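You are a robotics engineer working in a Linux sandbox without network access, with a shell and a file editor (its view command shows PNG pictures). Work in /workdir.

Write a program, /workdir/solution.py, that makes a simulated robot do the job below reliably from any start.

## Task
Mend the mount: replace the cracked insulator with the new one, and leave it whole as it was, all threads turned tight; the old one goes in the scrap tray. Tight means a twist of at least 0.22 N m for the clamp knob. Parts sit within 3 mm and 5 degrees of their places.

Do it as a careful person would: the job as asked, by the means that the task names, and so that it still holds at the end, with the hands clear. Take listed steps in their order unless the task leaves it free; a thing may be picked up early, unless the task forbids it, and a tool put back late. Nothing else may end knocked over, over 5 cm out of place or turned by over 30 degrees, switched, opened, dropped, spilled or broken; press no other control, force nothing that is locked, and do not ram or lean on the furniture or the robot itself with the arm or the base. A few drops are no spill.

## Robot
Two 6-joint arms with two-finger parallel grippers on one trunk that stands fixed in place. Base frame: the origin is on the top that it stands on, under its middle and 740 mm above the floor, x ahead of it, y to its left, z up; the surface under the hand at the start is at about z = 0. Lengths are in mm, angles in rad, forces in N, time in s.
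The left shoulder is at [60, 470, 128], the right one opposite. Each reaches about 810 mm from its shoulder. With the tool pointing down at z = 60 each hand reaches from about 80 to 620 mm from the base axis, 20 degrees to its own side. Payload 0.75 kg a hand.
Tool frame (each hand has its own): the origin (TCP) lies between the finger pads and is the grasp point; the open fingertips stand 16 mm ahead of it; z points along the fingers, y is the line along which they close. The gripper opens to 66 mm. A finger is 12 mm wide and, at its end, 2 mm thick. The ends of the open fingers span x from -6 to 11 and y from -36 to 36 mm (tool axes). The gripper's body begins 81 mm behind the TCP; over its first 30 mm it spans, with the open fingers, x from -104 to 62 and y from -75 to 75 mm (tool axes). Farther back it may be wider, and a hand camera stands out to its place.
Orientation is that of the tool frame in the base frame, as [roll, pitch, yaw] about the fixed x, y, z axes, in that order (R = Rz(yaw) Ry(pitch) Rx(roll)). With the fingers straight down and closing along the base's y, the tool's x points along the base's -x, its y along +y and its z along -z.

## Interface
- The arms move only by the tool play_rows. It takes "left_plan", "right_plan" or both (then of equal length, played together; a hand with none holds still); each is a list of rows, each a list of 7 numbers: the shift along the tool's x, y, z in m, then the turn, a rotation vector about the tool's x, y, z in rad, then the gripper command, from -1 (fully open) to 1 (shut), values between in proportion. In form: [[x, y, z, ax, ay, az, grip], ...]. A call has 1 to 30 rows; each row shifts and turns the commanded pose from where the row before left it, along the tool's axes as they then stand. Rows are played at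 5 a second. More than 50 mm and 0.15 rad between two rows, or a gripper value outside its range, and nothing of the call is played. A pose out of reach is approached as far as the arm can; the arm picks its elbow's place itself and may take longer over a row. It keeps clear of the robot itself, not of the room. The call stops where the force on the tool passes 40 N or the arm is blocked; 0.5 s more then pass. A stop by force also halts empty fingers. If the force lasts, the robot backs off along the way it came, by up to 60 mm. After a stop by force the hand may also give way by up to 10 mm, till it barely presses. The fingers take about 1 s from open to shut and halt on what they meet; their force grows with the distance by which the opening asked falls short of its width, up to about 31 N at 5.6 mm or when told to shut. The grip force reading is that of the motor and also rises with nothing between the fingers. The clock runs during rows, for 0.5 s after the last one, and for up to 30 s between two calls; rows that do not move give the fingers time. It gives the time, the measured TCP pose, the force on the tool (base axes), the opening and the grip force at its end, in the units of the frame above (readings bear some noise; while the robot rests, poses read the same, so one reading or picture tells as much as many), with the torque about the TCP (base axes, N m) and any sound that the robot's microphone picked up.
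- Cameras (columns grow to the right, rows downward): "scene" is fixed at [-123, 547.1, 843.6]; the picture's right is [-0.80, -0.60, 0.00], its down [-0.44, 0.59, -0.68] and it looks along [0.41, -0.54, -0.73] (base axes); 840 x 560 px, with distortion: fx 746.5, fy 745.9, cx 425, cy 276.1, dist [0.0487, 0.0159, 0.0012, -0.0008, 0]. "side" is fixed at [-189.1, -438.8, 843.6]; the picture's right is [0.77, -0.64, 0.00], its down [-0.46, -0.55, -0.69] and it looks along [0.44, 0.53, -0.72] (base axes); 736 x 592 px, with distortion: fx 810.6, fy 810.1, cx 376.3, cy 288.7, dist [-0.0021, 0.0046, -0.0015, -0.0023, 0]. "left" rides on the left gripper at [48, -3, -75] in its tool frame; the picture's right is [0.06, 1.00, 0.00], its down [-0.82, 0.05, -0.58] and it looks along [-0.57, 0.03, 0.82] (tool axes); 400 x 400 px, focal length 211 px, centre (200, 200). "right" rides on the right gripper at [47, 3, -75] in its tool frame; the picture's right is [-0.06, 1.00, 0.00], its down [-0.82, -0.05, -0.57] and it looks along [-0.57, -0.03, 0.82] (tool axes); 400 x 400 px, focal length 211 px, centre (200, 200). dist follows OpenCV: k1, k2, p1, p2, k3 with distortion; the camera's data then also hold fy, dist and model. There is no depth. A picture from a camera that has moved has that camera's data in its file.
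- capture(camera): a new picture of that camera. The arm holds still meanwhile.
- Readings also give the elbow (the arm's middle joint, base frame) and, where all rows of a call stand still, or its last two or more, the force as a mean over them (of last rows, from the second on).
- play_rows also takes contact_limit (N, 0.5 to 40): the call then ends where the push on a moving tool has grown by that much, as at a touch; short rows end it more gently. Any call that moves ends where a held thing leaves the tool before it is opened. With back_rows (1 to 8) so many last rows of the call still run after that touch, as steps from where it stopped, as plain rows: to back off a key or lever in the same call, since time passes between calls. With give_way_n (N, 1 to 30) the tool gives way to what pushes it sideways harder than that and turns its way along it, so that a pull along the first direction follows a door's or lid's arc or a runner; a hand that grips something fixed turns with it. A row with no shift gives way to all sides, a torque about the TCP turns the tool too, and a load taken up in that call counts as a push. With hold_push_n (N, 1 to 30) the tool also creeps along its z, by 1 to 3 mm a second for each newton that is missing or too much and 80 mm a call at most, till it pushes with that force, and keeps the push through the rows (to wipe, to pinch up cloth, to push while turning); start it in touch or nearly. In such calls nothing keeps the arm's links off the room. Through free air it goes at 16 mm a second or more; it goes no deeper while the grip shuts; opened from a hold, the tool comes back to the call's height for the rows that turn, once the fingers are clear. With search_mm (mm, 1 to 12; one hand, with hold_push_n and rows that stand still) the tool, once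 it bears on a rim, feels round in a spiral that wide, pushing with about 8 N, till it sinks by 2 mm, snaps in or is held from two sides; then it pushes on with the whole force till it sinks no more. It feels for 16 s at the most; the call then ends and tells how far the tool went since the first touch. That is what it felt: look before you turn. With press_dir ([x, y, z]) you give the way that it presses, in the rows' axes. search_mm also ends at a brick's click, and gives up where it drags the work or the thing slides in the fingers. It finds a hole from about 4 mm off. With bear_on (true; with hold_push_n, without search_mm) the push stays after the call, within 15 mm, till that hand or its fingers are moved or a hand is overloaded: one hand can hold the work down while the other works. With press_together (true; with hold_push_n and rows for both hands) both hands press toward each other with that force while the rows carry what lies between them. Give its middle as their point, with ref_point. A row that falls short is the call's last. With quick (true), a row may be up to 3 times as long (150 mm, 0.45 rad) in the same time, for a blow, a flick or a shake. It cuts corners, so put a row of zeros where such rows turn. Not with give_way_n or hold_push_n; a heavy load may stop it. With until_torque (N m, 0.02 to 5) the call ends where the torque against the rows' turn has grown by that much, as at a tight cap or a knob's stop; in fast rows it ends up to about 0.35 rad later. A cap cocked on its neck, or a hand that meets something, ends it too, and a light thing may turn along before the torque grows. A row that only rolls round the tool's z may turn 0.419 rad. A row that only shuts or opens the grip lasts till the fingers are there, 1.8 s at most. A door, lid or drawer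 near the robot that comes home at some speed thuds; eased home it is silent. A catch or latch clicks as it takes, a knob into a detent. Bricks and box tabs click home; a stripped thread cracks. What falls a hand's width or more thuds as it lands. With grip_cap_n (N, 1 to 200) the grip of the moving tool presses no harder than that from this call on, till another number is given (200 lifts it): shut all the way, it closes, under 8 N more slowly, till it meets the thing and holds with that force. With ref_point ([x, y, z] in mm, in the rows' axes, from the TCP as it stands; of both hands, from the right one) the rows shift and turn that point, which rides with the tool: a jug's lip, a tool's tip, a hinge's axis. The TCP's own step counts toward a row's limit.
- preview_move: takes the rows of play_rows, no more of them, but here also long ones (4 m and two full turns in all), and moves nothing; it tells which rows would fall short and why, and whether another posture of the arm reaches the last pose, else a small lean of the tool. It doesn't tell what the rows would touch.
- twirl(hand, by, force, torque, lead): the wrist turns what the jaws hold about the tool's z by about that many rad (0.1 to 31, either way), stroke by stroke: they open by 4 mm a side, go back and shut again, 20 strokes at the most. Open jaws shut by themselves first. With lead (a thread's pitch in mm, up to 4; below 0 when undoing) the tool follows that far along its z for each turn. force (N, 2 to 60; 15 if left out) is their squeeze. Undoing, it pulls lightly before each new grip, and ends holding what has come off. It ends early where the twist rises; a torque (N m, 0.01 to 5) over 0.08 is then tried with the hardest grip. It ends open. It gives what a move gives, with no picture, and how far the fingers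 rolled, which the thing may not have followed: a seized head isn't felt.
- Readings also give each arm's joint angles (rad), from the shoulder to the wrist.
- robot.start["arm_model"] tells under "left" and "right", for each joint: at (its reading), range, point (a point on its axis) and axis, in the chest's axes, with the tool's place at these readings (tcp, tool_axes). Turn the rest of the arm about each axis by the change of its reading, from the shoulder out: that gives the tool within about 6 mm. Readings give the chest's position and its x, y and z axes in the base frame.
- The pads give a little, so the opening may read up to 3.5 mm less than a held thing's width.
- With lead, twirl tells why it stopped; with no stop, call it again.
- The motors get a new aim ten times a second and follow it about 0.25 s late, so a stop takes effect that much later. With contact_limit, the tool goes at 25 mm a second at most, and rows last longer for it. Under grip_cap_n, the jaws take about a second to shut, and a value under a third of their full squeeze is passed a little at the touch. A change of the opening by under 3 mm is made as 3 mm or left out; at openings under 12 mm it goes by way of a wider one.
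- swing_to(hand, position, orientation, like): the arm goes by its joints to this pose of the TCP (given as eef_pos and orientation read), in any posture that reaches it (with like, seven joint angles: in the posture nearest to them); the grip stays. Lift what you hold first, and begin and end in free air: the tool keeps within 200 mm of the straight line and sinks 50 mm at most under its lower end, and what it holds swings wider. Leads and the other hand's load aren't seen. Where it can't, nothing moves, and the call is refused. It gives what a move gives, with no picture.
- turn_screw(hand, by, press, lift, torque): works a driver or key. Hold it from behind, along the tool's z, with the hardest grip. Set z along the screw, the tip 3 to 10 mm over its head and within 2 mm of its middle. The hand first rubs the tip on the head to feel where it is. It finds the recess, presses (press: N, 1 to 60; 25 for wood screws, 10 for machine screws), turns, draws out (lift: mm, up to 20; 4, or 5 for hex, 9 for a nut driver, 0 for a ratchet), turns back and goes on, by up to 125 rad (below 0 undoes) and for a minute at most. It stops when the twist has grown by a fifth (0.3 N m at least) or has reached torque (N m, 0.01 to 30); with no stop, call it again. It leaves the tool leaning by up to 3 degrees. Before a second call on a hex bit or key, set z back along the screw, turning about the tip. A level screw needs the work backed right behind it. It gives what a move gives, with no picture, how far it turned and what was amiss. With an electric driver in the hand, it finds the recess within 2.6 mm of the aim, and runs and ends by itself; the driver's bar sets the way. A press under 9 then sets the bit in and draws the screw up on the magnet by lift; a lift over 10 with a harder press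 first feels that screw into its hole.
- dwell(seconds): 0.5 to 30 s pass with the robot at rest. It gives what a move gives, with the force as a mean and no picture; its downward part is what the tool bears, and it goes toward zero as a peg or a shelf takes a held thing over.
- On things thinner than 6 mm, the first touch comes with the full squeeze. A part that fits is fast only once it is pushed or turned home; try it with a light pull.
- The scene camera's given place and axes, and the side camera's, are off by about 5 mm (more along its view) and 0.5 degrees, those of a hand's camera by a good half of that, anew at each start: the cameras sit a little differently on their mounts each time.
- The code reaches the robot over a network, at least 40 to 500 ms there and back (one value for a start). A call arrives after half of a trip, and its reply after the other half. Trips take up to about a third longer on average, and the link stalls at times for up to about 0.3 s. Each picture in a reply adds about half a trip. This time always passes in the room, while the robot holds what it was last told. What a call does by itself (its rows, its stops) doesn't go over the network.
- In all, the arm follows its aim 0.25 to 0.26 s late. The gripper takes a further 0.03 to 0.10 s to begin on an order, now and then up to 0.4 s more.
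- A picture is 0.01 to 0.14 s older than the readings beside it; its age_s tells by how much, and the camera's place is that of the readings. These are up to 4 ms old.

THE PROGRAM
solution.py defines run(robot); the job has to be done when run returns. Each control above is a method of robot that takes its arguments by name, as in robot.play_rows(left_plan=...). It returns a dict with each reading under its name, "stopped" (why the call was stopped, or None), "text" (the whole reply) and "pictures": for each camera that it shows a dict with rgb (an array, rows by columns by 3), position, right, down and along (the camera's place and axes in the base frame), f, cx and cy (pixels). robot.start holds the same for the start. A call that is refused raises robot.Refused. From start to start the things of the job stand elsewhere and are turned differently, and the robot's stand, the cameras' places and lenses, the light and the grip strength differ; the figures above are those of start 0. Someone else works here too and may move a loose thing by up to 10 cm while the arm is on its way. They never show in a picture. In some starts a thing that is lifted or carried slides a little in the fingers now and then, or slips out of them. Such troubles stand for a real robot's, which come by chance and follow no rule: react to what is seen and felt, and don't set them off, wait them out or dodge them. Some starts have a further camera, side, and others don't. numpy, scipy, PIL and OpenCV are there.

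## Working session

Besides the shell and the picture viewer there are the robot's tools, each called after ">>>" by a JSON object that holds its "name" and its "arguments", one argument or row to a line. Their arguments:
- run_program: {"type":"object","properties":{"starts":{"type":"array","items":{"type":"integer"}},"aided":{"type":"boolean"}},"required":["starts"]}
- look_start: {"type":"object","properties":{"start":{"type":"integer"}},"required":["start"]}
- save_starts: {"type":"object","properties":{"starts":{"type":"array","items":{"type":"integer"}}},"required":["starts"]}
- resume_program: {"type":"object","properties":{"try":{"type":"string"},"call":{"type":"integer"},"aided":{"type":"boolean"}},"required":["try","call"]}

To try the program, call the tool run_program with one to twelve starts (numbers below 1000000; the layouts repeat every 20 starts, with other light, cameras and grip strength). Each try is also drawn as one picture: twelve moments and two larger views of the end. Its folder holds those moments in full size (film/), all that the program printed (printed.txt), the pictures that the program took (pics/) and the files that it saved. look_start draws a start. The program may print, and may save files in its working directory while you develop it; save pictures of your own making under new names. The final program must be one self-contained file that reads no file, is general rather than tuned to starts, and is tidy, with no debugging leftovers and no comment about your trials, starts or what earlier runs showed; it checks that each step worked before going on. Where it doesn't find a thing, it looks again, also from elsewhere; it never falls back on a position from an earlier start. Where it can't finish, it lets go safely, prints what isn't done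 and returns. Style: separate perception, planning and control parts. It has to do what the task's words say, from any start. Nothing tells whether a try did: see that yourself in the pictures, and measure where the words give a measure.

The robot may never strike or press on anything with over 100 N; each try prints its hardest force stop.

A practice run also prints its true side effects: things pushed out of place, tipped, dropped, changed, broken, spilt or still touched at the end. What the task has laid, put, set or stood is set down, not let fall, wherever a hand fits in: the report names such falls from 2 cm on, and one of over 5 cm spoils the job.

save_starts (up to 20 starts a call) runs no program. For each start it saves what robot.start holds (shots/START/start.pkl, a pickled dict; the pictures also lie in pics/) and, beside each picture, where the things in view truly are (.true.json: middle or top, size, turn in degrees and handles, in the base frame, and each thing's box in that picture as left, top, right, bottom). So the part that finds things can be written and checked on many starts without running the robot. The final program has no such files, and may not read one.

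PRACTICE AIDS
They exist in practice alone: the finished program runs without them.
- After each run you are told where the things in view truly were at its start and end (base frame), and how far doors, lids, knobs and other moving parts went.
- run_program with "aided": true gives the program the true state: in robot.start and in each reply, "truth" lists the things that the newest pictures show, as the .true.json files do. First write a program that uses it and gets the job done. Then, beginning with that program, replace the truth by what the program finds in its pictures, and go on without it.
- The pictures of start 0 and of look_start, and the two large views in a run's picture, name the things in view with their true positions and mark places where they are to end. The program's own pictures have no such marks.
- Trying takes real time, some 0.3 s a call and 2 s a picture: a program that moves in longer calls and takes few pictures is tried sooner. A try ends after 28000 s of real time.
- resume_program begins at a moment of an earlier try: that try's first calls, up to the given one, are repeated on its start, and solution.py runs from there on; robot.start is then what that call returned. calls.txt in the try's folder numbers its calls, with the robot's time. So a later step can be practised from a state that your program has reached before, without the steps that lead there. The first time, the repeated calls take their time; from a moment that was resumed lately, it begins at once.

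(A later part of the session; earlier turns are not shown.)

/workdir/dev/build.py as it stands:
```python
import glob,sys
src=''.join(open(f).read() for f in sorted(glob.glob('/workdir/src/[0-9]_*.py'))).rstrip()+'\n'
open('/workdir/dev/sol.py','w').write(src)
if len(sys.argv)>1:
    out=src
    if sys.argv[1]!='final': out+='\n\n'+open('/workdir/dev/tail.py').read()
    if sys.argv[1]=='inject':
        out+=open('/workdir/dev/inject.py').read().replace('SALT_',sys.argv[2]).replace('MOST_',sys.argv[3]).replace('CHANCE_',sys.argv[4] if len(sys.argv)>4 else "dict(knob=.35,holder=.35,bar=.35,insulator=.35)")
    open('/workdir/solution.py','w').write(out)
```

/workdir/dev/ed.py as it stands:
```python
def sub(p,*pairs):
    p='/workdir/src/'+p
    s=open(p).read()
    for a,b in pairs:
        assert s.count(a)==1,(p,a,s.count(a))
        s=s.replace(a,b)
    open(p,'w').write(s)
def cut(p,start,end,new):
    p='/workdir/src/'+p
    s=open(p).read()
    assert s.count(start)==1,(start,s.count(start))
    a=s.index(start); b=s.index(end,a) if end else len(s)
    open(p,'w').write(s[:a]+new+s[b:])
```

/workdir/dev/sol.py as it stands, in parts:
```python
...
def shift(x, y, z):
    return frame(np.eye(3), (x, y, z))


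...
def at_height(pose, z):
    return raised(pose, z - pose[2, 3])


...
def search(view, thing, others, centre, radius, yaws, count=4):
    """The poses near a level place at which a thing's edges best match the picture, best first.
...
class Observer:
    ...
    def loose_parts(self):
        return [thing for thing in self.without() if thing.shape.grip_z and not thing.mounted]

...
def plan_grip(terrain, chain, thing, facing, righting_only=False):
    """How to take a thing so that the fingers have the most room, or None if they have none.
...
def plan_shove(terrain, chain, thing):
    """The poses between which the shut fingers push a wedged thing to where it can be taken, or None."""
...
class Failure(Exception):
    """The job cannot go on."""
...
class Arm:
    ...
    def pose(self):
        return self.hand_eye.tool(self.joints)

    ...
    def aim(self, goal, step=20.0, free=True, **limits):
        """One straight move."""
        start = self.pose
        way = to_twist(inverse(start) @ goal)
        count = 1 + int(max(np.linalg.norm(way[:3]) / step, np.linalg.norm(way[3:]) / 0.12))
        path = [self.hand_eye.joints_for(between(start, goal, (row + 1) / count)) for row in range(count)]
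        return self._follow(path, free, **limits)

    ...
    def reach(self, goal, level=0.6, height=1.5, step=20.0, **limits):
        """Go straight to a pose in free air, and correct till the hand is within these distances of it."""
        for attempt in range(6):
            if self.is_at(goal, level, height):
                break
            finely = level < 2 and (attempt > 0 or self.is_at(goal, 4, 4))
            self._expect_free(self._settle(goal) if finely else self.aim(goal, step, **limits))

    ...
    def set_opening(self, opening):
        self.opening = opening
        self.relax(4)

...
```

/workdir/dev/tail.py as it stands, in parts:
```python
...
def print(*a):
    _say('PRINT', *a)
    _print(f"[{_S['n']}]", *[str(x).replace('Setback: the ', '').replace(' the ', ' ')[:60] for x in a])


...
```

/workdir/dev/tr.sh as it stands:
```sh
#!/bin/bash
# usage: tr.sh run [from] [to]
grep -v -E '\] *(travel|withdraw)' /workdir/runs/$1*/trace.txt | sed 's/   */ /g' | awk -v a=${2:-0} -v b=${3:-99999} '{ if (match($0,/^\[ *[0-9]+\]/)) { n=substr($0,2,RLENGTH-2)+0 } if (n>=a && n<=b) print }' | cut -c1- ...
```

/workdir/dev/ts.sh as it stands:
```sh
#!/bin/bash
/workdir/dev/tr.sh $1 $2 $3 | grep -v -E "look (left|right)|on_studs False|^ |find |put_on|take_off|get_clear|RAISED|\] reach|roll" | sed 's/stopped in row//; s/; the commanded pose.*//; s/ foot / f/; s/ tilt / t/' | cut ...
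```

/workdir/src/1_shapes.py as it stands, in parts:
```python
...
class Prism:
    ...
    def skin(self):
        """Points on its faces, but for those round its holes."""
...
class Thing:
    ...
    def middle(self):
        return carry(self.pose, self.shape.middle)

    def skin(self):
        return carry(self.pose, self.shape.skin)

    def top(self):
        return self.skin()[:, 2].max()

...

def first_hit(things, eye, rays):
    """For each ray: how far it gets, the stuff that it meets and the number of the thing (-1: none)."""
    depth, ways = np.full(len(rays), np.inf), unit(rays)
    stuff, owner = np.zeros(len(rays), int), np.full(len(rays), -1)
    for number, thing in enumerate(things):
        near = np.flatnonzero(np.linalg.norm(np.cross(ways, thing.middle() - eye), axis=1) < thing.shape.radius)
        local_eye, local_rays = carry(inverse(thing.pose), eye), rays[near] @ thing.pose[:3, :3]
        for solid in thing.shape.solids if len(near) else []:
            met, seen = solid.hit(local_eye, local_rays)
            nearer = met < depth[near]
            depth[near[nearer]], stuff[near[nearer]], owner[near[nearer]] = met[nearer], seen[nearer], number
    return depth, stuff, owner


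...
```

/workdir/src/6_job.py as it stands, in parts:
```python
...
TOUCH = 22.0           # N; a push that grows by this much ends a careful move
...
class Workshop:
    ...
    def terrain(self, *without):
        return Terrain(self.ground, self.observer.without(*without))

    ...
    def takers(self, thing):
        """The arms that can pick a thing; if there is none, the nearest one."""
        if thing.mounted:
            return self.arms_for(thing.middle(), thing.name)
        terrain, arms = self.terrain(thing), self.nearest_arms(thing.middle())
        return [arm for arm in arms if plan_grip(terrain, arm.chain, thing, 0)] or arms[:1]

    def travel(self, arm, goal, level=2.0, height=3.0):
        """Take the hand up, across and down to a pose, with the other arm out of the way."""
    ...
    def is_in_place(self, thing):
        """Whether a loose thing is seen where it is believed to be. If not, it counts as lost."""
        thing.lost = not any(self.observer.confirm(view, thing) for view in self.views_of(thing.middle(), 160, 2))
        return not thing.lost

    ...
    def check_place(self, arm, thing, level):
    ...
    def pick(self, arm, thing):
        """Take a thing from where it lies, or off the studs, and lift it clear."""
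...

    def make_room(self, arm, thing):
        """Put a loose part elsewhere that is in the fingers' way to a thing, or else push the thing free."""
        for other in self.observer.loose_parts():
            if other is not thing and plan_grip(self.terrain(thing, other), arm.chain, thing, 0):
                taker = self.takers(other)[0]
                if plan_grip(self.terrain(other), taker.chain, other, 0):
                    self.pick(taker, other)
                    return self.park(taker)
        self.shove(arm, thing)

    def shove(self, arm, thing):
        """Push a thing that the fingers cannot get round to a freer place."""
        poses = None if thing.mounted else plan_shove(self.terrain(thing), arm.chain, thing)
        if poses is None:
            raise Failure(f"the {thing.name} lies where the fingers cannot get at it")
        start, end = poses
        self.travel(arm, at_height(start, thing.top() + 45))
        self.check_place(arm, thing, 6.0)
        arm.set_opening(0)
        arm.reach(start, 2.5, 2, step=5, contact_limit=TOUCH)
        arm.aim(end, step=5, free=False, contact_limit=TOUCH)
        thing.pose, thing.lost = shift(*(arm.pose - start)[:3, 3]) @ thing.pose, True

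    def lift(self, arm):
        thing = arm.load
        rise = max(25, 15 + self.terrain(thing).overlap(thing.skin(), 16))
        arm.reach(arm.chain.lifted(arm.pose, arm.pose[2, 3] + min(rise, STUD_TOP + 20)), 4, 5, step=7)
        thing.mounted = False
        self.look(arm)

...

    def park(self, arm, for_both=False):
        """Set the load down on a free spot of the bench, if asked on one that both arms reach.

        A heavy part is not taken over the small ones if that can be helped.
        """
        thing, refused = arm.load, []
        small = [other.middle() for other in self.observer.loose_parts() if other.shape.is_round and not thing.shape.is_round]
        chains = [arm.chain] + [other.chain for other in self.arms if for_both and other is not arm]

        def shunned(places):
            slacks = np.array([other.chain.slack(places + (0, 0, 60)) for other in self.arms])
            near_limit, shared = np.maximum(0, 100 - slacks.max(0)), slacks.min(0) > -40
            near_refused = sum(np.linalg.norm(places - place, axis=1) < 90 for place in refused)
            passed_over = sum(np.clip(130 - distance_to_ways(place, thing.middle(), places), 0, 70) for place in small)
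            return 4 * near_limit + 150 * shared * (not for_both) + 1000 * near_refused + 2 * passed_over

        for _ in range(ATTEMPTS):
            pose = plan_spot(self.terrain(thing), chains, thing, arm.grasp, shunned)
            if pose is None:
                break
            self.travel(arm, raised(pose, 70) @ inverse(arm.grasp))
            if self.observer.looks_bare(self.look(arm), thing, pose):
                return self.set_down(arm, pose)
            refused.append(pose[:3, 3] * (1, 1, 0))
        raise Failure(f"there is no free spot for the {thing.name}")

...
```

```bash
cd /workdir/dev; python - <<'E'
from ed import *
cut('6_job.py','    def make_room(','    def lift(','''    def make_room(self, arm, thing):
        """Free a thing that the fingers cannot get round: put a loose part elsewhere, or push the thing itself."""
        beside = [part for part in self.observer.loose_parts() if part is not thing and gap_between(part, thing) < 90
                  and plan_grip(self.terrain(part), self.takers(part)[0].chain, part, 0)]
        in_the_way = [part for part in beside if plan_grip(self.terrain(thing, part), arm.chain, thing, 0)]
        push = None if in_the_way or thing.mounted else plan_shove(self.terrain(thing), arm.chain, thing)
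        if push:
            return self.shove(arm, thing, *push)
        if not beside:
            raise Failure(f"the {thing.name} lies where the fingers cannot get at it")
        part = min(in_the_way or beside, key=lambda part: gap_between(part, thing))
        propped, taker = gap_between(part, thing) < 10, self.takers(part)[0]
        self.pick(taker, part)
        self.park(taker, away_from=thing)
        if propped and not thing.mounted:
            self.is_in_place(thing)

    def shove(self, arm, thing, start, end):
        self.travel(arm, at_height(start, thing.top() + 45))
        self.check_place(arm, thing, 6.0)
        arm.set_opening(0)
        arm.reach(start, 2.5, 2, step=5, contact_limit=TOUCH)
        arm.aim(end, step=5, free=False, contact_limit=TOUCH)
        thing.pose, thing.lost = shift(*(arm.pose - start)[:3, 3]) @ thing.pose, True

''')
sub('6_job.py',('def park(self, arm, for_both=False):','def park(self, arm, for_both=False, away_from=None):'),
('''        thing, refused = arm.load, []
''','''        thing, refused = arm.load, [away_from.middle()] if away_from else []
'''),
('''sum(np.linalg.norm(places - place, axis=1) < 90 for place in refused)''','''sum(np.linalg.norm((places - place)[:, :2], axis=1) < 110 for place in refused)'''),
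('refused.append(pose[:3, 3] * (1, 1, 0))','refused.append(pose[:3, 3])'))
sub('1_shapes.py',('''def first_hit(''','''def gap_between(first, second):
    return np.linalg.norm(first.skin()[:, None] - second.skin(), axis=-1).min()


def first_hit('''))
E
python build.py tail; cd ..; python -c "import solution"; rm -f trace.txt
```

```text
(no output)
```

>>> {"name": "run_program", "arguments": {
  "starts": [40,41,42,43,44,45,46,47,48,49],
  "aided": true
}}

```text
start 40: the program ran to its end; ended at 894 s after 429 calls; force stops 0; side effects: none; picture: runs/024_start40/film.png
truly, at the start (base frame, mm): insulator middle [173.0, 208.0, 23.0], turned -57.0 degrees; insulator middle [230.0, -5.0, 38.0], turned -90.0 degrees; copper feed bar middle [230.0, 50.0, 64.0], turned -90.0 degrees; electrode holder middle [230.0, 50.0, 79.0], turned -90.0 degrees; clamp knob middle [230.0, 105.0, 94.0], turned -90.0 degrees; clamp knob middle [230.0, -5.0, 94.0], turned -90.0 degrees; cracked insulator middle [230.0, 105.0, 38.0], turned -90.0 degrees; scrap tray top [339.0, -162.0, 4.0], turned -119.0 degrees; leaflet middle [454.0, 168.0, 133.0], turned -90.0 degrees; scrap tray middle [339.0, -162.0, 18.0], turned -119.0 degrees
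truly, at the end (base frame, mm): insulator middle [231.0, 105.0, 38.0], turned -73.0 degrees; insulator middle [230.0, -5.0, 38.0], turned -90.0 degrees; copper feed bar middle [231.0, 50.0, 64.0], turned -90.0 degrees; electrode holder middle [230.0, 51.0, 79.0], turned -90.0 degrees; clamp knob middle [230.0, 105.0, 94.0], turned 17.0 degrees; clamp knob middle [230.0, -5.0, 94.0], turned -47.0 degrees; cracked insulator middle [339.0, -161.0, 27.0], turned 46.0 degrees; scrap tray top [339.0, -161.0, 4.0], turned -119.0 degrees; leaflet middle [454.0, 168.0, 133.0], turned -90.0 degrees; scrap tray middle [339.0, -161.0, 18.0], turned -119.0 degrees
[364] The right knob is tight: wrist read 0.42 N m.
[425] The left knob is tight: wrist read 0.45 N m.
[429] The mount is mended, and cracked insulator is in scrap tray.
[429] calls 429 cpu 62

start 41: the program ran to its end; ended at 930 s after 491 calls; force stops 0; side effects: none; picture: runs/024_start41/film.png
truly, at the start (base frame, mm): insulator middle [352.0, 257.0, 23.0], turned -142.0 degrees; insulator middle [280.0, 45.0, 38.0], turned -90.0 degrees; copper feed bar middle [280.0, 100.0, 64.0], turned -90.0 degrees; electrode holder middle [280.0, 100.0, 79.0], turned -90.0 degrees; clamp knob middle [280.0, 155.0, 94.0], turned -90.0 degrees; clamp knob middle [280.0, 45.0, 94.0], turned -90.0 degrees; cracked insulator middle [280.0, 155.0, 38.0], turned -90.0 degrees; scrap tray top [133.0, -198.0, 4.0], turned -83.0 degrees; scrap tray middle [133.0, -198.0, 18.0], turned -83.0 degrees; leaflet middle [582.0, 2.0, 133.0], turned -103.0 degrees
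truly, at the end (base frame, mm): insulator middle [280.0, 154.0, 38.0], turned -111.0 degrees; insulator middle [280.0, 45.0, 38.0], turned -90.0 degrees; copper feed bar middle [280.0, 99.0, 64.0], turned -90.0 degrees; electrode holder middle [279.0, 99.0, 79.0], turned -90.0 degrees; clamp knob middle [280.0, 155.0, 94.0], turned 37.0 degrees; clamp knob middle [280.0, 45.0, 94.0], turned 22.0 degrees; cracked insulator middle [134.0, -199.0, 27.0], turned 48.0 degrees; scrap tray top [134.0, -198.0, 4.0], turned -83.0 degrees; scrap tray middle [134.0, -198.0, 18.0], turned -83.0 degrees
[248] feed bar slipped out of fingers.
[415] The right knob is tight: wrist read 0.42 N m.
[418] left knob is not where it was.
[487] The left knob is tight: wrist read 0.48 N m.
[491] The mount is mended, and cracked insulator is in scrap tray.
[491] calls 491 cpu 68

start 42: the program ran to its end; ended at 828 s after 430 calls; force stops 0; side effects: none; picture: runs/024_start42/film.png
truly, at the start (base frame, mm): insulator middle [258.0, 328.0, 23.0], turned 98.0 degrees; insulator middle [280.0, 45.0, 38.0], turned -90.0 degrees; copper feed bar middle [280.0, 100.0, 64.0], turned -90.0 degrees; electrode holder middle [280.0, 100.0, 79.0], turned -90.0 degrees; clamp knob middle [280.0, 155.0, 94.0], turned -90.0 degrees; clamp knob middle [280.0, 45.0, 94.0], turned -90.0 degrees; cracked insulator middle [280.0, 155.0, 38.0], turned -90.0 degrees; scrap tray top [304.0, -197.0, 4.0], turned -81.0 degrees; scrap tray middle [304.0, -197.0, 18.0], turned -81.0 degrees; leaflet middle [572.0, -14.0, 133.0], turned -89.0 degrees
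truly, at the end (base frame, mm): insulator middle [280.0, 156.0, 38.0], turned 100.0 degrees; insulator middle [280.0, 45.0, 38.0], turned -90.0 degrees; copper feed bar middle [280.0, 100.0, 64.0], turned -90.0 degrees; electrode holder middle [279.0, 100.0, 79.0], turned -90.0 degrees; clamp knob middle [280.0, 155.0, 94.0], turned 65.0 degrees; clamp knob middle [280.0, 45.0, 94.0], turned 127.0 degrees; cracked insulator middle [304.0, -199.0, 27.0], turned 30.0 degrees; scrap tray top [304.0, -197.0, 4.0], turned -81.0 degrees; scrap tray middle [304.0, -197.0, 18.0], turned -81.0 degrees
[359] The right knob is tight: wrist read 0.41 N m.
[362] left knob is not where it was.
[426] The left knob is tight: wrist read 0.42 N m.
[430] The mount is mended, and cracked insulator is in scrap tray.
[430] calls 430 cpu 71

start 43: the program ran to its end; ended at 813 s after 414 calls; force stops 0; side effects: none; picture: runs/024_start43/film.png
truly, at the start (base frame, mm): insulator middle [136.0, 242.0, 23.0], turned -79.0 degrees; insulator middle [230.0, 95.0, 38.0], turned -90.0 degrees; copper feed bar middle [230.0, 150.0, 64.0], turned -90.0 degrees; electrode holder middle [230.0, 150.0, 79.0], turned -90.0 degrees; clamp knob middle [230.0, 205.0, 94.0], turned -90.0 degrees; clamp knob middle [230.0, 95.0, 94.0], turned -90.0 degrees; cracked insulator middle [230.0, 205.0, 38.0], turned -90.0 degrees; scrap tray top [113.0, -168.0, 4.0], turned -124.0 degrees
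truly, at the end (base frame, mm): insulator middle [230.0, 205.0, 38.0], turned -125.0 degrees; insulator middle [230.0, 95.0, 38.0], turned -90.0 degrees; copper feed bar middle [230.0, 149.0, 64.0], turned -90.0 degrees; electrode holder middle [231.0, 150.0, 79.0], turned -90.0 degrees; clamp knob middle [230.0, 205.0, 94.0], turned 7.0 degrees; clamp knob middle [230.0, 95.0, 94.0], turned 16.0 degrees; cracked insulator middle [115.0, -168.0, 27.0], turned 30.0 degrees; scrap tray top [113.0, -167.0, 4.0], turned -124.0 degrees
[345] The right knob is tight: wrist read 0.40 N m.
[410] The left knob is tight: wrist read 0.43 N m.
[414] The mount is mended, and cracked insulator is in scrap tray.
[414] calls 414 cpu 53

start 44: the program ran to its end; ended at 958 s after 449 calls; force stops 0; side effects: none; picture: runs/024_start44/film.png
truly, at the start (base frame, mm): insulator middle [339.0, 143.0, 23.0], turned 161.0 degrees; insulator middle [230.0, 95.0, 38.0], turned -90.0 degrees; copper feed bar middle [230.0, 150.0, 64.0], turned -90.0 degrees; electrode holder middle [230.0, 150.0, 79.0], turned -90.0 degrees; clamp knob middle [230.0, 205.0, 94.0], turned -90.0 degrees; clamp knob middle [230.0, 95.0, 94.0], turned -90.0 degrees; cracked insulator middle [230.0, 205.0, 38.0], turned -90.0 degrees; scrap tray top [251.0, -195.0, 4.0], turned -59.0 degrees; leaflet middle [536.0, 87.0, 133.0], turned -97.0 degrees; scrap tray middle [251.0, -195.0, 18.0], turned -59.0 degrees
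truly, at the end (base frame, mm): insulator middle [229.0, 204.0, 38.0], turned -107.0 degrees; insulator middle [230.0, 95.0, 38.0], turned -90.0 degrees; copper feed bar middle [230.0, 149.0, 64.0], turned -90.0 degrees; electrode holder middle [230.0, 150.0, 79.0], turned -90.0 degrees; clamp knob middle [230.0, 205.0, 94.0], turned 13.0 degrees; clamp knob middle [230.0, 95.0, 94.0], turned -9.0 degrees; cracked insulator middle [250.0, -196.0, 27.0], turned 15.0 degrees; scrap tray top [251.0, -195.0, 4.0], turned -59.0 degrees; scrap tray middle [251.0, -195.0, 18.0], turned -59.0 degrees
[243] feed bar is not where it was.
[386] The right knob is tight: wrist read 0.41 N m.
[445] The left knob is tight: wrist read 0.42 N m.
[449] The mount is mended, and cracked insulator is in scrap tray.
[449] calls 449 cpu 73

start 45: the program ran to its end; ended at 901 s after 454 calls; force stops 0; side effects: none; picture: runs/024_start45/film.png
truly, at the start (base frame, mm): insulator middle [90.0, 129.0, 23.0], turned -96.0 degrees; insulator middle [230.0, 95.0, 38.0], turned -90.0 degrees; copper feed bar middle [230.0, 150.0, 64.0], turned -90.0 degrees; electrode holder middle [230.0, 150.0, 79.0], turned -90.0 degrees; clamp knob middle [230.0, 205.0, 94.0], turned -90.0 degrees; clamp knob middle [230.0, 95.0, 94.0], turned -90.0 degrees; cracked insulator middle [230.0, 205.0, 38.0], turned -90.0 degrees; scrap tray top [204.0, -194.0, 4.0], turned -59.0 degrees; leaflet middle [451.0, 176.0, 133.0], turned -71.0 degrees; scrap tray middle [204.0, -194.0, 18.0], turned -59.0 degrees
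truly, at the end (base frame, mm): insulator middle [230.0, 204.0, 38.0], turned 164.0 degrees; insulator middle [230.0, 95.0, 38.0], turned -90.0 degrees; copper feed bar middle [230.0, 150.0, 64.0], turned -90.0 degrees; electrode holder middle [229.0, 150.0, 79.0], turned -90.0 degrees; clamp knob middle [230.0, 205.0, 94.0], turned 13.0 degrees; clamp knob middle [230.0, 95.0, 94.0], turned 46.0 degrees; cracked insulator middle [204.0, -197.0, 27.0], turned 160.0 degrees; scrap tray top [204.0, -194.0, 4.0], turned -59.0 degrees; scrap tray middle [204.0, -194.0, 18.0], turned -59.0 degrees; leaflet middle [451.0, 176.0, 133.0], turned -71.0 degrees
[132] holder slipped out of fingers.
[377] The right knob is tight: wrist read 0.45 N m.
[450] The left knob is tight: wrist read 0.45 N m.
[454] The mount is mended, and cracked insulator is in scrap tray.
[454] calls 454 cpu 61

start 46: the program ran to its end; ended at 1130 s after 470 calls; force stops 0; side effects: none; picture: runs/024_start46/film.png
truly, at the start (base frame, mm): insulator middle [250.0, 192.0, 23.0], turned -78.0 degrees; insulator middle [280.0, -55.0, 38.0], turned -90.0 degrees; copper feed bar middle [280.0, 0.0, 64.0], turned -90.0 degrees; electrode holder middle [280.0, 0.0, 79.0], turned -90.0 degrees; clamp knob middle [280.0, 55.0, 94.0], turned -90.0 degrees; clamp knob middle [280.0, -55.0, 94.0], turned -90.0 degrees; cracked insulator middle [280.0, 55.0, 38.0], turned -90.0 degrees; scrap tray top [332.0, -228.0, 4.0], turned -128.0 degrees; scrap tray middle [332.0, -228.0, 18.0], turned -128.0 degrees; leaflet middle [582.0, -28.0, 133.0], turned -99.0 degrees
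truly, at the end (base frame, mm): insulator middle [281.0, 55.0, 38.0], turned -93.0 degrees; insulator middle [280.0, -55.0, 38.0], turned -90.0 degrees; copper feed bar middle [279.0, 1.0, 64.0], turned -90.0 degrees; electrode holder middle [280.0, -1.0, 79.0], turned -90.0 degrees; clamp knob middle [280.0, 55.0, 94.0], turned 146.0 degrees; clamp knob middle [280.0, -55.0, 94.0], turned -8.0 degrees; cracked insulator middle [332.0, -229.0, 27.0], turned 30.0 degrees; scrap tray top [332.0, -228.0, 4.0], turned -128.0 degrees; scrap tray middle [332.0, -228.0, 18.0], turned -128.0 degrees
[403] The right knob is tight: wrist read 0.40 N m.
[466] The left knob is tight: wrist read 0.43 N m.
[470] The mount is mended, and cracked insulator is in scrap tray.
[470] calls 470 cpu 63

start 47: the program ran to its end; ended at 810 s after 414 calls; force stops 0; side effects: none; picture: runs/024_start47/film.png
truly, at the start (base frame, mm): insulator middle [154.0, 145.0, 23.0], turned -41.0 degrees; insulator middle [230.0, -5.0, 38.0], turned -90.0 degrees; copper feed bar middle [230.0, 50.0, 64.0], turned -90.0 degrees; electrode holder middle [230.0, 50.0, 79.0], turned -90.0 degrees; clamp knob middle [230.0, 105.0, 94.0], turned -90.0 degrees; clamp knob middle [230.0, -5.0, 94.0], turned -90.0 degrees; cracked insulator middle [230.0, 105.0, 38.0], turned -90.0 degrees; scrap tray top [129.0, -157.0, 4.0], turned -68.0 degrees; leaflet middle [542.0, -23.0, 133.0], turned -88.0 degrees; scrap tray middle [129.0, -157.0, 18.0], turned -68.0 degrees
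truly, at the end (base frame, mm): insulator middle [230.0, 106.0, 38.0], turned -86.0 degrees; insulator middle [230.0, -5.0, 38.0], turned -90.0 degrees; copper feed bar middle [230.0, 50.0, 64.0], turned -90.0 degrees; electrode holder middle [230.0, 51.0, 79.0], turned -90.0 degrees; clamp knob middle [230.0, 105.0, 94.0], turned 30.0 degrees; clamp knob middle [230.0, -5.0, 94.0], turned 118.0 degrees; cracked insulator middle [128.0, -159.0, 27.0], turned 76.0 degrees; scrap tray top [129.0, -157.0, 4.0], turned -68.0 degrees
[349] The right knob is tight: wrist read 0.50 N m.
[410] The left knob is tight: wrist read 0.46 N m.
[414] The mount is mended, and cracked insulator is in scrap tray.
[414] calls 414 cpu 59

start 48: the program ran to its end; ended at 920 s after 418 calls; force stops 0; side effects: none; picture: runs/024_start48/film.png
truly, at the start (base frame, mm): insulator middle [119.0, 227.0, 23.0], turned 108.0 degrees; insulator middle [230.0, -5.0, 38.0], turned -90.0 degrees; copper feed bar middle [230.0, 50.0, 64.0], turned -90.0 degrees; electrode holder middle [230.0, 50.0, 79.0], turned -90.0 degrees; clamp knob middle [230.0, 105.0, 94.0], turned -90.0 degrees; clamp knob middle [230.0, -5.0, 94.0], turned -90.0 degrees; cracked insulator middle [230.0, 105.0, 38.0], turned -90.0 degrees; scrap tray top [98.0, -186.0, 4.0], turned -111.0 degrees; leaflet middle [503.0, 126.0, 133.0], turned -91.0 degrees; scrap tray middle [98.0, -186.0, 18.0], turned -111.0 degrees
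truly, at the end (base frame, mm): insulator middle [230.0, 104.0, 38.0], turned 77.0 degrees; insulator middle [230.0, -5.0, 38.0], turned -90.0 degrees; copper feed bar middle [230.0, 50.0, 64.0], turned -90.0 degrees; electrode holder middle [229.0, 51.0, 79.0], turned -90.0 degrees; clamp knob middle [230.0, 105.0, 94.0], turned 3.0 degrees; clamp knob middle [230.0, -5.0, 94.0], turned 5.0 degrees; cracked insulator middle [98.0, -188.0, 27.0], turned 91.0 degrees; scrap tray top [98.0, -185.0, 4.0], turned -111.0 degrees; scrap tray middle [98.0, -185.0, 18.0], turned -111.0 degrees
[351] The right knob is tight: wrist read 0.41 N m.
[414] The left knob is tight: wrist read 0.45 N m.
[418] The mount is mended, and cracked insulator is in scrap tray.
[418] calls 418 cpu 52

start 49: the program ran to its end; ended at 925 s after 423 calls; force stops 0; side effects: none; picture: runs/024_start49/film.png
truly, at the start (base frame, mm): insulator middle [313.0, 165.0, 23.0], turned 49.0 degrees; insulator middle [280.0, -55.0, 38.0], turned -90.0 degrees; copper feed bar middle [280.0, 0.0, 64.0], turned -90.0 degrees; electrode holder middle [280.0, 0.0, 79.0], turned -90.0 degrees; clamp knob middle [280.0, 55.0, 94.0], turned -90.0 degrees; clamp knob middle [280.0, -55.0, 94.0], turned -90.0 degrees; cracked insulator middle [280.0, 55.0, 38.0], turned -90.0 degrees; scrap tray top [215.0, -196.0, 4.0], turned -105.0 degrees; leaflet middle [481.0, 77.0, 133.0], turned -87.0 degrees; scrap tray middle [215.0, -196.0, 18.0], turned -105.0 degrees
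truly, at the end (base frame, mm): insulator middle [281.0, 55.0, 38.0], turned 64.0 degrees; insulator middle [280.0, -55.0, 38.0], turned -90.0 degrees; copper feed bar middle [281.0, -1.0, 64.0], turned -90.0 degrees; electrode holder middle [280.0, -1.0, 79.0], turned -90.0 degrees; clamp knob middle [280.0, 55.0, 94.0], turned 5.0 degrees; clamp knob middle [280.0, -55.0, 94.0], turned -33.0 degrees; cracked insulator middle [215.0, -197.0, 27.0], turned 91.0 degrees; scrap tray top [215.0, -196.0, 4.0], turned -105.0 degrees; scrap tray middle [215.0, -196.0, 18.0], turned -105.0 degrees
[346] The right knob is tight: wrist read 0.42 N m.
[419] The left knob is tight: wrist read 0.44 N m.
[423] The mount is mended, and cracked insulator is in scrap tray.
[423] calls 423 cpu 71
```

```bash
cd /workdir; for r in runs/02[34]_*; do echo -n "$(basename $r): "; grep -E "^\[ *[0-9]+\] +roll -" $r/trace.txt | python -c "
import sys,re
o=[]
for l in sys.stdin:
    a=float(re.search(r'roll (\S+)',l)[1]); t=float(re.search(r'T \[\S+ \S+ (\S+)\]',l)[1]); o.append((a,t))
print(' '.join(('%.2f'%t)[1:] if a<-1 and t>=0 else '(%.2f)'%t for a,t in o)[:230])"; done
```

```text
023_start28: .04 .13 .05 .06 .02 (-0.26) (0.27) (0.38) (0.36) (0.40) .06 .03 .08 .11 .01 (-0.24) (0.56)
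023_start29: .08 .03 .09 .09 .06 (-0.21) (0.23) (0.29) (0.36) (0.42) .06 .06 .07 .07 .07 (-0.33) (0.32) (0.44)
023_start30: .04 .05 .02 .09 .08 (-0.26) (0.35) (0.41) (-0.02) .05 .09 .09 .05 (-0.19) (0.16) (0.31) (0.39) (0.42)
023_start31: 
023_start32: .03 .06 .06 .07 .06 (-0.32) (0.34) (0.14) (0.12) (0.30) (0.35) (0.43) (-0.01) .09 .09 .02 .08 (-0.17) (0.16) (0.26) (0.30) (0.38) (0.50)
023_start33: .10 .06 .07 .04 .07 .03 (-0.25) (0.24) (0.29) (0.32) (0.30) (0.37) (0.43) .02 .07 .07 .03 .07 (-0.18) (0.23) (0.35) (0.42)
023_start34: .00 .00 .00 .05 .06 (-0.25) (0.34) (0.38) (0.45) .01 .12 .00 .08 .03 .05 .06 (-0.14) (0.28) (0.23) (0.37) (0.38) (0.46)
023_start35: .05 .06 .09 .09 .08 (-0.28) (0.32) (0.44) (-0.01) .05 .05 .05 .09 .06 (-0.30) (0.54)
023_start36: 
023_start37: .03 .07 .03 .07 .04 .09 (-0.25) (0.27) (0.32) (0.40) .10 .12 .04 .09 .03 (-0.17) (0.20) (0.24) (0.34) (0.38) (0.40)
024_start40: .04 .06 .08 .05 .06 (-0.27) (0.32) (0.42) .03 .07 .05 .01 .08 (-0.29) (0.26) (0.13) (0.20) (0.26) (0.37) (0.45)
024_start41: .02 .02 .07 .06 .03 (-0.18) (0.25) (0.29) (0.32) (0.35) (0.42) .09 .01 .05 .08 .05 (-0.26) (0.24) (0.34) (0.39) (0.48)
024_start42: .06 .02 .04 .10 .04 (-0.27) (0.33) (0.15) (0.26) (0.32) (0.39) (0.41) .05 .04 .09 .11 .13 (-0.32) (0.33) (0.42)
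024_start43: .01 .07 .05 .05 .09 (-0.33) (0.27) (0.28) (0.34) (0.40) (-0.02) .08 .08 .08 .04 (-0.14) (0.18) (0.26) (0.34) (0.43)
024_start44: .03 .07 .07 .02 .05 (-0.26) (0.24) (0.33) (0.39) (0.41) .04 .05 .06 .10 .08 (-0.30) (0.33) (0.42)
024_start45: .01 .00 .09 .06 .03 (-0.20) (0.18) (0.22) (0.32) (0.38) (0.32) (0.45) .02 .04 .04 .02 .09 (-0.25) (0.28) (0.45)
024_start46: .05 .05 .10 .09 .07 (-0.21) (0.28) (0.34) (0.40) .06 .05 .03 .06 .09 (-0.35) (0.34) (0.39) (0.23) (0.31) (0.43)
024_start47: .03 .03 .03 (-0.02) .06 (-0.24) (0.50) .08 .06 .06 .06 .07 (-0.18) (0.13) (0.25) (0.35) (0.46)
024_start48: .05 .05 .05 .08 .06 (-0.30) (0.30) (0.41) .05 .00 .05 .04 .08 (-0.22) (0.33) (0.39) (0.45)
024_start49: .08 .08 .05 .06 .06 (-0.28) (0.30) (0.42) .08 .03 .04 .07 .00 (-0.22) (0.17) (0.24) (0.26) (0.24) (0.32) (0.44)
```

```bash
cd /workdir; rm -rf runs/00* runs/01[0-7]*; python dev/build.py inject 7 3 "dict(holder=.6,bar=.45,insulator=.35,knob=.15)"; python -c "import solution"; rm -f trace.txt
```

```text
(no output)
```

>>> {"name": "run_program", "arguments": {
  "starts": [50,51,52,53,54,55,56,57],
  "aided": true
}}

```text
start 50: the program ran to its end; ended at 750 s after 339 calls; force stops 0; side effects: none; picture: runs/025_start50/film.png
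truly, at the start (base frame, mm): insulator middle [161.0, 177.0, 23.0], turned 114.0 degrees; insulator middle [280.0, 45.0, 38.0], turned -90.0 degrees; copper feed bar middle [280.0, 100.0, 64.0], turned -90.0 degrees; electrode holder middle [280.0, 100.0, 79.0], turned -90.0 degrees; clamp knob middle [280.0, 155.0, 94.0], turned -90.0 degrees; clamp knob middle [280.0, 45.0, 94.0], turned -90.0 degrees; cracked insulator middle [280.0, 155.0, 38.0], turned -90.0 degrees; scrap tray top [136.0, -99.0, 4.0], turned -79.0 degrees; scrap tray middle [136.0, -99.0, 18.0], turned -79.0 degrees; leaflet middle [591.0, 156.0, 133.0], turned -101.0 degrees
truly, at the end (base frame, mm): 
[66] DROP right knob row 25
[67] right knob slipped out of fingers.
[156] DROP feed bar row 5
[157] feed bar slipped out of fingers.
[230] DROP new insulator row 7
[231] new insulator slipped out of fingers.
[277] new insulator slipped out of fingers.
[304] left hand was stopped (out of reach).
[308] left hand was stopped (out of reach).
[312] left hand was stopped (out of reach).
[316] left hand was stopped (out of reach).
[320] left hand was stopped (out of reach).
[324] left hand was stopped (out of reach).
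[328] left hand was stopped (out of reach).
[333] left hand was stopped (out of reach).
[333] Stopped: left hand was stopped (out of reach). Not done: put
[339] calls 339 cpu 172

start 51: the program ran to its end; ended at 774 s after 403 calls; force stops 0; side effects: none; picture: runs/025_start51/film.png
truly, at the start (base frame, mm): insulator middle [209.0, 40.0, 23.0], turned -113.0 degrees; insulator middle [280.0, 45.0, 38.0], turned -90.0 degrees; copper feed bar middle [280.0, 100.0, 64.0], turned -90.0 degrees; electrode holder middle [280.0, 100.0, 79.0], turned -90.0 degrees; clamp knob middle [280.0, 155.0, 94.0], turned -90.0 degrees; clamp knob middle [280.0, 45.0, 94.0], turned -90.0 degrees; cracked insulator middle [280.0, 155.0, 38.0], turned -90.0 degrees; scrap tray top [260.0, -155.0, 4.0], turned -93.0 degrees; leaflet middle [504.0, 198.0, 133.0], turned -105.0 degrees; scrap tray middle [260.0, -155.0, 18.0], turned -93.0 degrees
truly, at the end (base frame, mm): insulator middle [280.0, 154.0, 38.0], turned 112.0 degrees; insulator middle [280.0, 45.0, 38.0], turned -90.0 degrees; copper feed bar middle [350.0, 173.0, 4.0], turned -91.0 degrees; electrode holder middle [127.0, 183.0, 11.0], turned 179.0 degrees; clamp knob middle [264.0, 259.0, 16.0], turned -30.0 degrees; clamp knob middle [146.0, 82.0, 12.0], turned -168.0 degrees; cracked insulator middle [260.0, -156.0, 27.0], turned 18.0 degrees; scrap tray top [260.0, -155.0, 4.0], turned -93.0 degrees; leaflet middle [504.0, 198.0, 133.0], turned -105.0 degrees; scrap tray middle [260.0, -155.0, 18.0], turned -93.0 degrees
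[125] DROP holder row 2
[126] holder slipped out of fingers.
[218] DROP feed bar row 4
[219] feed bar slipped out of fingers.
[321] feed bar had to be got free.
[342] feed bar had to be got free.
[363] feed bar had to be got free.
[384] feed bar had to be got free.
[396] DROP left knob row 3
[397] left knob slipped out of fingers.
[400] Stopped: feed bar lies where fingers cannot get at it. Not d
[403] calls 403 cpu 156

start 52: the program ran to its end; ended at 1181 s after 522 calls; force stops 0; side effects: none; picture: runs/025_start52/film.png
truly, at the start (base frame, mm): insulator middle [230.0, 204.0, 23.0], turned 124.0 degrees; insulator middle [230.0, -5.0, 38.0], turned -90.0 degrees; copper feed bar middle [230.0, 50.0, 64.0], turned -90.0 degrees; electrode holder middle [230.0, 50.0, 79.0], turned -90.0 degrees; clamp knob middle [230.0, 105.0, 94.0], turned -90.0 degrees; clamp knob middle [230.0, -5.0, 94.0], turned -90.0 degrees; cracked insulator middle [230.0, 105.0, 38.0], turned -90.0 degrees; scrap tray top [85.0, -188.0, 4.0], turned -80.0 degrees; leaflet middle [542.0, 32.0, 133.0], turned -89.0 degrees; scrap tray middle [85.0, -188.0, 18.0], turned -80.0 degrees
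truly, at the end (base frame, mm): insulator middle [230.0, 106.0, 38.0], turned 125.0 degrees; insulator middle [230.0, -5.0, 38.0], turned -90.0 degrees; copper feed bar middle [229.0, 51.0, 64.0], turned -90.0 degrees; electrode holder middle [230.0, 50.0, 79.0], turned -90.0 degrees; clamp knob middle [230.0, 105.0, 94.0], turned 156.0 degrees; clamp knob middle [230.0, -5.0, 94.0], turned -31.0 degrees; cracked insulator middle [85.0, -188.0, 27.0], turned 90.0 degrees; scrap tray top [85.0, -188.0, 4.0], turned -80.0 degrees; scrap tray middle [85.0, -188.0, 18.0], turned -80.0 degrees
[130] DROP left knob row 6
[131] left knob slipped out of fingers.
[334] DROP holder row 5
[335] holder slipped out of fingers.
[455] The right knob is tight: wrist read 0.44 N m.
[517] The left knob is tight: wrist read 0.42 N m.
[522] The mount is mended, and cracked insulator is in scrap tray.
[522] calls 522 cpu 130

start 53: the program ran to its end; ended at 1190 s after 550 calls; force stops 0; side effects: none; picture: runs/025_start53/film.png
truly, at the start (base frame, mm): insulator middle [150.0, 115.0, 23.0], turned -133.0 degrees; insulator middle [230.0, -5.0, 38.0], turned -90.0 degrees; copper feed bar middle [230.0, 50.0, 64.0], turned -90.0 degrees; electrode holder middle [230.0, 50.0, 79.0], turned -90.0 degrees; clamp knob middle [230.0, 105.0, 94.0], turned -90.0 degrees; clamp knob middle [230.0, -5.0, 94.0], turned -90.0 degrees; cracked insulator middle [230.0, 105.0, 38.0], turned -90.0 degrees; scrap tray top [162.0, -154.0, 4.0], turned -116.0 degrees; leaflet middle [481.0, -45.0, 133.0], turned -85.0 degrees; scrap tray middle [162.0, -154.0, 18.0], turned -116.0 degrees
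truly, at the end (base frame, mm): 
[181] DROP cracked insulator row 15
[182] cracked insulator slipped out of fingers.
[261] DROP feed bar row 8
[262] feed bar slipped out of fingers.
[280] feed bar is not where it was.
[297] left hand was stopped (stopped in row 2 (left hand): force o
[480] The right knob is tight: wrist read 0.45 N m.
[546] The left knob is tight: wrist read 0.48 N m.
[550] The mount is mended, and cracked insulator is in scrap tray.
[550] calls 550 cpu 108

start 54: the program ran to its end; ended at 1159 s after 287 calls; force stops 0; side effects: none; picture: runs/025_start54/film.png
truly, at the start (base frame, mm): insulator middle [54.0, 194.0, 23.0], turned -74.0 degrees; insulator middle [230.0, -5.0, 38.0], turned -90.0 degrees; copper feed bar middle [230.0, 50.0, 64.0], turned -90.0 degrees; electrode holder middle [230.0, 50.0, 79.0], turned -90.0 degrees; clamp knob middle [230.0, 105.0, 94.0], turned -90.0 degrees; clamp knob middle [230.0, -5.0, 94.0], turned -90.0 degrees; cracked insulator middle [230.0, 105.0, 38.0], turned -90.0 degrees; scrap tray top [189.0, -200.0, 4.0], turned -101.0 degrees; leaflet middle [440.0, -52.0, 133.0], turned -84.0 degrees; scrap tray middle [189.0, -200.0, 18.0], turned -101.0 degrees
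truly, at the end (base frame, mm): insulator middle [54.0, 194.0, 23.0], turned -74.0 degrees; insulator middle [230.0, -5.0, 38.0], turned -90.0 degrees; copper feed bar middle [230.0, 50.0, 64.0], turned -90.0 degrees; electrode holder middle [299.0, 189.0, 21.0], turned -72.0 degrees; clamp knob middle [228.0, 206.0, 12.0], turned 136.0 degrees; clamp knob middle [123.0, 204.0, 12.0], turned 8.0 degrees; cracked insulator middle [230.0, 105.0, 38.0], turned -90.0 degrees; scrap tray top [189.0, -200.0, 4.0], turned -101.0 degrees; scrap tray middle [189.0, -200.0, 18.0], turned -101.0 degrees
[67] DROP right knob row 4
[68] right knob slipped out of fingers.
[214] DROP holder row 4
[215] holder slipped out of fingers.
[284] Stopped: holder was not found within reach. Not done: take o
[287] calls 287 cpu 874

start 55: the program ran to its end; ended at 1106 s after 502 calls; force stops 0; side effects: none; picture: runs/025_start55/film.png
truly, at the start (base frame, mm): insulator middle [259.0, 218.0, 23.0], turned -23.0 degrees; insulator middle [280.0, -55.0, 38.0], turned -90.0 degrees; copper feed bar middle [280.0, 0.0, 64.0], turned -90.0 degrees; electrode holder middle [280.0, 0.0, 79.0], turned -90.0 degrees; clamp knob middle [280.0, 55.0, 94.0], turned -90.0 degrees; clamp knob middle [280.0, -55.0, 94.0], turned -90.0 degrees; cracked insulator middle [280.0, 55.0, 38.0], turned -90.0 degrees; scrap tray top [299.0, -201.0, 4.0], turned -94.0 degrees; scrap tray middle [299.0, -201.0, 18.0], turned -94.0 degrees; leaflet middle [514.0, -103.0, 133.0], turned -90.0 degrees
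truly, at the end (base frame, mm): insulator middle [280.0, 54.0, 38.0], turned -22.0 degrees; insulator middle [280.0, -55.0, 38.0], turned -90.0 degrees; copper feed bar middle [280.0, -1.0, 64.0], turned -90.0 degrees; electrode holder middle [281.0, -1.0, 79.0], turned -90.0 degrees; clamp knob middle [280.0, 55.0, 94.0], turned 120.0 degrees; clamp knob middle [280.0, -55.0, 94.0], turned -38.0 degrees; cracked insulator middle [299.0, -202.0, 27.0], turned 6.0 degrees; scrap tray top [299.0, -200.0, 4.0], turned -94.0 degrees; scrap tray middle [299.0, -200.0, 18.0], turned -94.0 degrees
[120] DROP left knob row 9
[121] left knob slipped out of fingers.
[199] cracked insulator is not where it was.
[302] DROP holder row 2
[303] holder slipped out of fingers.
[435] The right knob is tight: wrist read 0.50 N m.
[498] The left knob is tight: wrist read 0.43 N m.
[502] The mount is mended, and cracked insulator is in scrap tray.
[502] calls 502 cpu 180

start 56: the program ran to its end; ended at 535 s after 228 calls; force stops 0; side effects: none; picture: runs/025_start56/film.png
truly, at the start (base frame, mm): insulator middle [17.0, 242.0, 23.0], turned -141.0 degrees; insulator middle [180.0, 45.0, 38.0], turned -90.0 degrees; copper feed bar middle [180.0, 100.0, 64.0], turned -90.0 degrees; electrode holder middle [180.0, 100.0, 79.0], turned -90.0 degrees; clamp knob middle [180.0, 155.0, 94.0], turned -90.0 degrees; clamp knob middle [180.0, 45.0, 94.0], turned -90.0 degrees; cracked insulator middle [180.0, 155.0, 38.0], turned -90.0 degrees; scrap tray top [121.0, -241.0, 4.0], turned -63.0 degrees; scrap tray middle [121.0, -241.0, 18.0], turned -63.0 degrees; leaflet middle [462.0, 69.0, 133.0], turned -74.0 degrees
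truly, at the end (base frame, mm): insulator middle [17.0, 242.0, 23.0], turned -141.0 degrees; insulator middle [180.0, 45.0, 38.0], turned -90.0 degrees; copper feed bar middle [269.0, 298.0, 15.0], turned -91.0 degrees; electrode holder middle [293.0, 104.0, 11.0], turned -60.0 degrees; clamp knob middle [177.0, 260.0, 12.0], turned 141.0 degrees; clamp knob middle [78.0, 153.0, 12.0], turned 172.0 degrees; cracked insulator middle [180.0, 155.0, 38.0], turned -90.0 degrees; scrap tray top [121.0, -241.0, 4.0], turned -63.0 degrees; scrap tray middle [121.0, -241.0, 18.0], turned -63.0 degrees
[66] DROP right knob row 0
[67] right knob slipped out of fingers.
[175] DROP feed bar row 11
[176] feed bar slipped out of fingers.
[225] Stopped: feed bar was not found within reach. Not done: take
[228] calls 228 cpu 112

start 57: the program ran to its end; ended at 1076 s after 435 calls; force stops 0; side effects: none; picture: runs/025_start57/film.png
truly, at the start (base frame, mm): insulator middle [212.0, 207.0, 23.0], turned -90.0 degrees; insulator middle [230.0, -5.0, 38.0], turned -90.0 degrees; copper feed bar middle [230.0, 50.0, 64.0], turned -90.0 degrees; electrode holder middle [230.0, 50.0, 79.0], turned -90.0 degrees; clamp knob middle [230.0, 105.0, 94.0], turned -90.0 degrees; clamp knob middle [230.0, -5.0, 94.0], turned -90.0 degrees; cracked insulator middle [230.0, 105.0, 38.0], turned -90.0 degrees; scrap tray top [112.0, -220.0, 4.0], turned -78.0 degrees; leaflet middle [434.0, 178.0, 133.0], turned -104.0 degrees; scrap tray middle [112.0, -220.0, 18.0], turned -78.0 degrees
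truly, at the end (base frame, mm): insulator middle [230.0, 104.0, 38.0], turned -92.0 degrees; insulator middle [230.0, -5.0, 38.0], turned -90.0 degrees; copper feed bar middle [230.0, 50.0, 64.0], turned -90.0 degrees; electrode holder middle [230.0, 49.0, 79.0], turned -90.0 degrees; clamp knob middle [108.0, 162.0, 12.0], turned 169.0 degrees; clamp knob middle [81.0, 347.0, 12.0], turned -174.0 degrees; cracked insulator middle [112.0, -220.0, 27.0], turned 90.0 degrees; scrap tray top [112.0, -219.0, 4.0], turned -78.0 degrees; leaflet middle [434.0, 178.0, 133.0], turned -104.0 degrees; scrap tray middle [112.0, -219.0, 18.0], turned -78.0 degrees
[74] DROP right knob row 12
[75] right knob slipped out of fingers.
[165] DROP feed bar row 3
[166] feed bar slipped out of fingers.
[245] new insulator is not where it was.
[291] feed bar had to be got free.
[311] feed bar leaves fingers less room than it seemed.
[324] DROP feed bar row 4
[325] feed bar slipped out of fingers.
[431] Stopped: right knob lies where fingers cannot get at it. Not
[435] calls 435 cpu 355
```

```bash
cd /workdir; dev/ts.sh 025_start50 230 316 190 | head -60
```

```text
[230] PRINT DROP new insulator row 7
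[231] PRINT Setback: the new insulator slipped out of the fingers.
[235] confirm True bar 0.92/98 d -0.5 -1.2 -0.9 | 0.1 -0.0 -0.1 (140.3 91.1 -0.9 yaw 42 lean 0.1) TRUE 278.3 100.4 f103.0 t2 yaw -90.0
[237] confirm True holder 0.73/83 d 0.1 -0.1 -0.4 | -0.2 -0.1 0.1 (399.2 220.2 -0.4 yaw 31 lean 0.2) TRUE 398.8 220.0 f0.0 t0 yaw -60.0
[239] confirm True knob 1.00/31 d 0.0 -0.2 0.1 | 0.0 0.0 -0.0 (370.1 129.7 0.1 yaw 180 lean 0.0) TRUE 369.2 128.9 f0.0 t0 yaw 121.0
[241] confirm True knob 1.00/31 d -0.0 0.6 0.2 | 0.0 0.0 -0.0 (279.7 266.7 0.2 yaw -159 lean 0.1) TRUE 279.5 265.4 f0.0 t0 yaw 159.0
[241] locate new insulator
[243] spot new insulator True (247.4 158.7 15.0 yaw -0 lean 0.0) TRUE 159.0 176.8 f0.0 t0 yaw 114.0
[247] EXAMINE new insulator 0.95 (247.4 158.6 14.7 yaw -0 lean 0.3) middle [247.5 158.5 37.2] TRUE 159.0 176.8 f0.0 t0 yaw 114.0
[247] pick left new insulator
[250] confirm True insulator 1.00/91 d -0.6 -0.1 0.4 | 0.0 -0.0 -0.0 (246.9 158.4 15.4 yaw 0 lean 0.1) TRUE 159.0 176.8 f0.0 t0 yaw 114.0
[253] confirm True insulator 0.93/132 d -0.8 0.2 1.1 | -0.4 -0.3 -0.0 (246.0 158.5 16.1 yaw -0 lean 0.4) TRUE 159.0 176.8 f0.0 t0 yaw 114.0
[257] park left
[259] set_down left (170.0 160.0 0.0 yaw -30 lean 0.0)
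[262] press (169.9 159.8 41.1 yaw -60 lean 179.7) e -0.3 0.6 2.3 | -0.1 -0.0 -0.0 F 1 -2 12 w 39.8
[266] confirm True insulator 1.00/96 d -0.1 0.4 -0.2 | -0.0 0.2 -0.0 (169.8 162.0 -0.2 yaw -30 lean 0.2) TRUE 159.0 176.8 f0.0 t0 yaw 114.0
[266] pick left new insulator
[268] confirm True insulator 1.00/103 d -0.3 -0.0 -0.3 | 0.1 0.1 -0.0 (169.6 162.1 -0.3 yaw -30 lean 0.2) TRUE 159.0 176.8 f0.0 t0 yaw 114.0
[271] confirm True insulator 0.95/146 d -0.5 -0.6 0.6 | 0.0 -0.6 0.0 (168.9 161.9 0.6 yaw -30 lean 0.6) TRUE 159.0 176.8 f0.0 t0 yaw 114.0
[277] !!  5 (left hand): the held thing left the tool
[277] PRINT Setback: the new insulator slipped out of the fingers.
[282] confirm True bar 0.92/97 d 0.1 0.1 -0.8 | 0.0 -0.0 0.1 (140.3 91.2 -0.8 yaw 42 lean 0.0) TRUE 278.3 100.4 f103.0 t2 yaw -90.0
[284] confirm True knob 1.00/31 d 0.1 0.2 0.1 | 0.0 0.0 -0.0 (370.0 129.5 0.1 yaw 180 lean 0.0) TRUE 369.2 128.9 f0.0 t0 yaw 121.0
[286] confirm True knob 1.00/31 d 0.1 -0.0 0.2 | 0.0 0.0 -0.0 (279.6 266.7 0.2 yaw -159 lean 0.0) TRUE 279.5 265.4 f0.0 t0 yaw 159.0
[286] locate new insulator
[288] spot new insulator True (260.4 74.4 43.1 yaw -0 lean 0.0) TRUE 278.6 45.4 f15.0 t0 yaw -90.0
[292] EXAMINE new insulator 0.12 (244.8 77.8 75.9 yaw 147 lean 83.4) middle [267.1 76.4 78.4] TRUE 278.6 45.4 f15.0 t0 yaw -90.0
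[292] spot new insulator False (171.1 162.6 59.9 yaw -30 lean 0.6) TRUE 159.0 176.8 f0.0 t0 yaw 114.0
[294] spot new insulator False (171.1 162.6 59.9 yaw -30 lean 0.6) TRUE 159.0 176.8 f0.0 t0 yaw 114.0
[296] spot new insulator False (171.1 162.6 59.9 yaw -30 lean 0.6) TRUE 159.0 176.8 f0.0 t0 yaw 114.0
[299] spot new insulator True (54.9 353.4 20.5 yaw -57 lean 90.0) TRUE 159.0 176.8 f0.0 t0 yaw 114.0
[303] EXAMINE new insulator 0.98 (15.2 327.2 19.8 yaw -57 lean 90.2) middle [34.1 339.5 19.7] TRUE 159.0 176.8 f0.0 t0 yaw 114.0
[303] pick left new insulator
[303] GRIP (np.int64(47), '(31.7 337.9 23.3 yaw -147 lean 135.0)')
[304] !! None | None | []
[304] PRINT Setback: the left hand was stopped (out of reach).
[307] pick left new insulator
[307] GRIP (np.int64(47), '(31.7 337.9 23.3 yaw -147 lean 135.0)')
[308] !! None | None | []
[308] PRINT Setback: the left hand was stopped (out of reach).
[311] pick left new insulator
[311] GRIP (np.int64(47), '(31.7 337.9 23.3 yaw -147 lean 135.0)')
[312] !! None | None | []
[312] PRINT Setback: the left hand was stopped (out of reach).
[315] pick left new insulator
[315] GRIP (np.int64(47), '(31.7 337.9 23.3 yaw -147 lean 135.0)')
[316] !! None | None | []
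[316] PRINT Setback: the left hand was stopped (out of reach).
```

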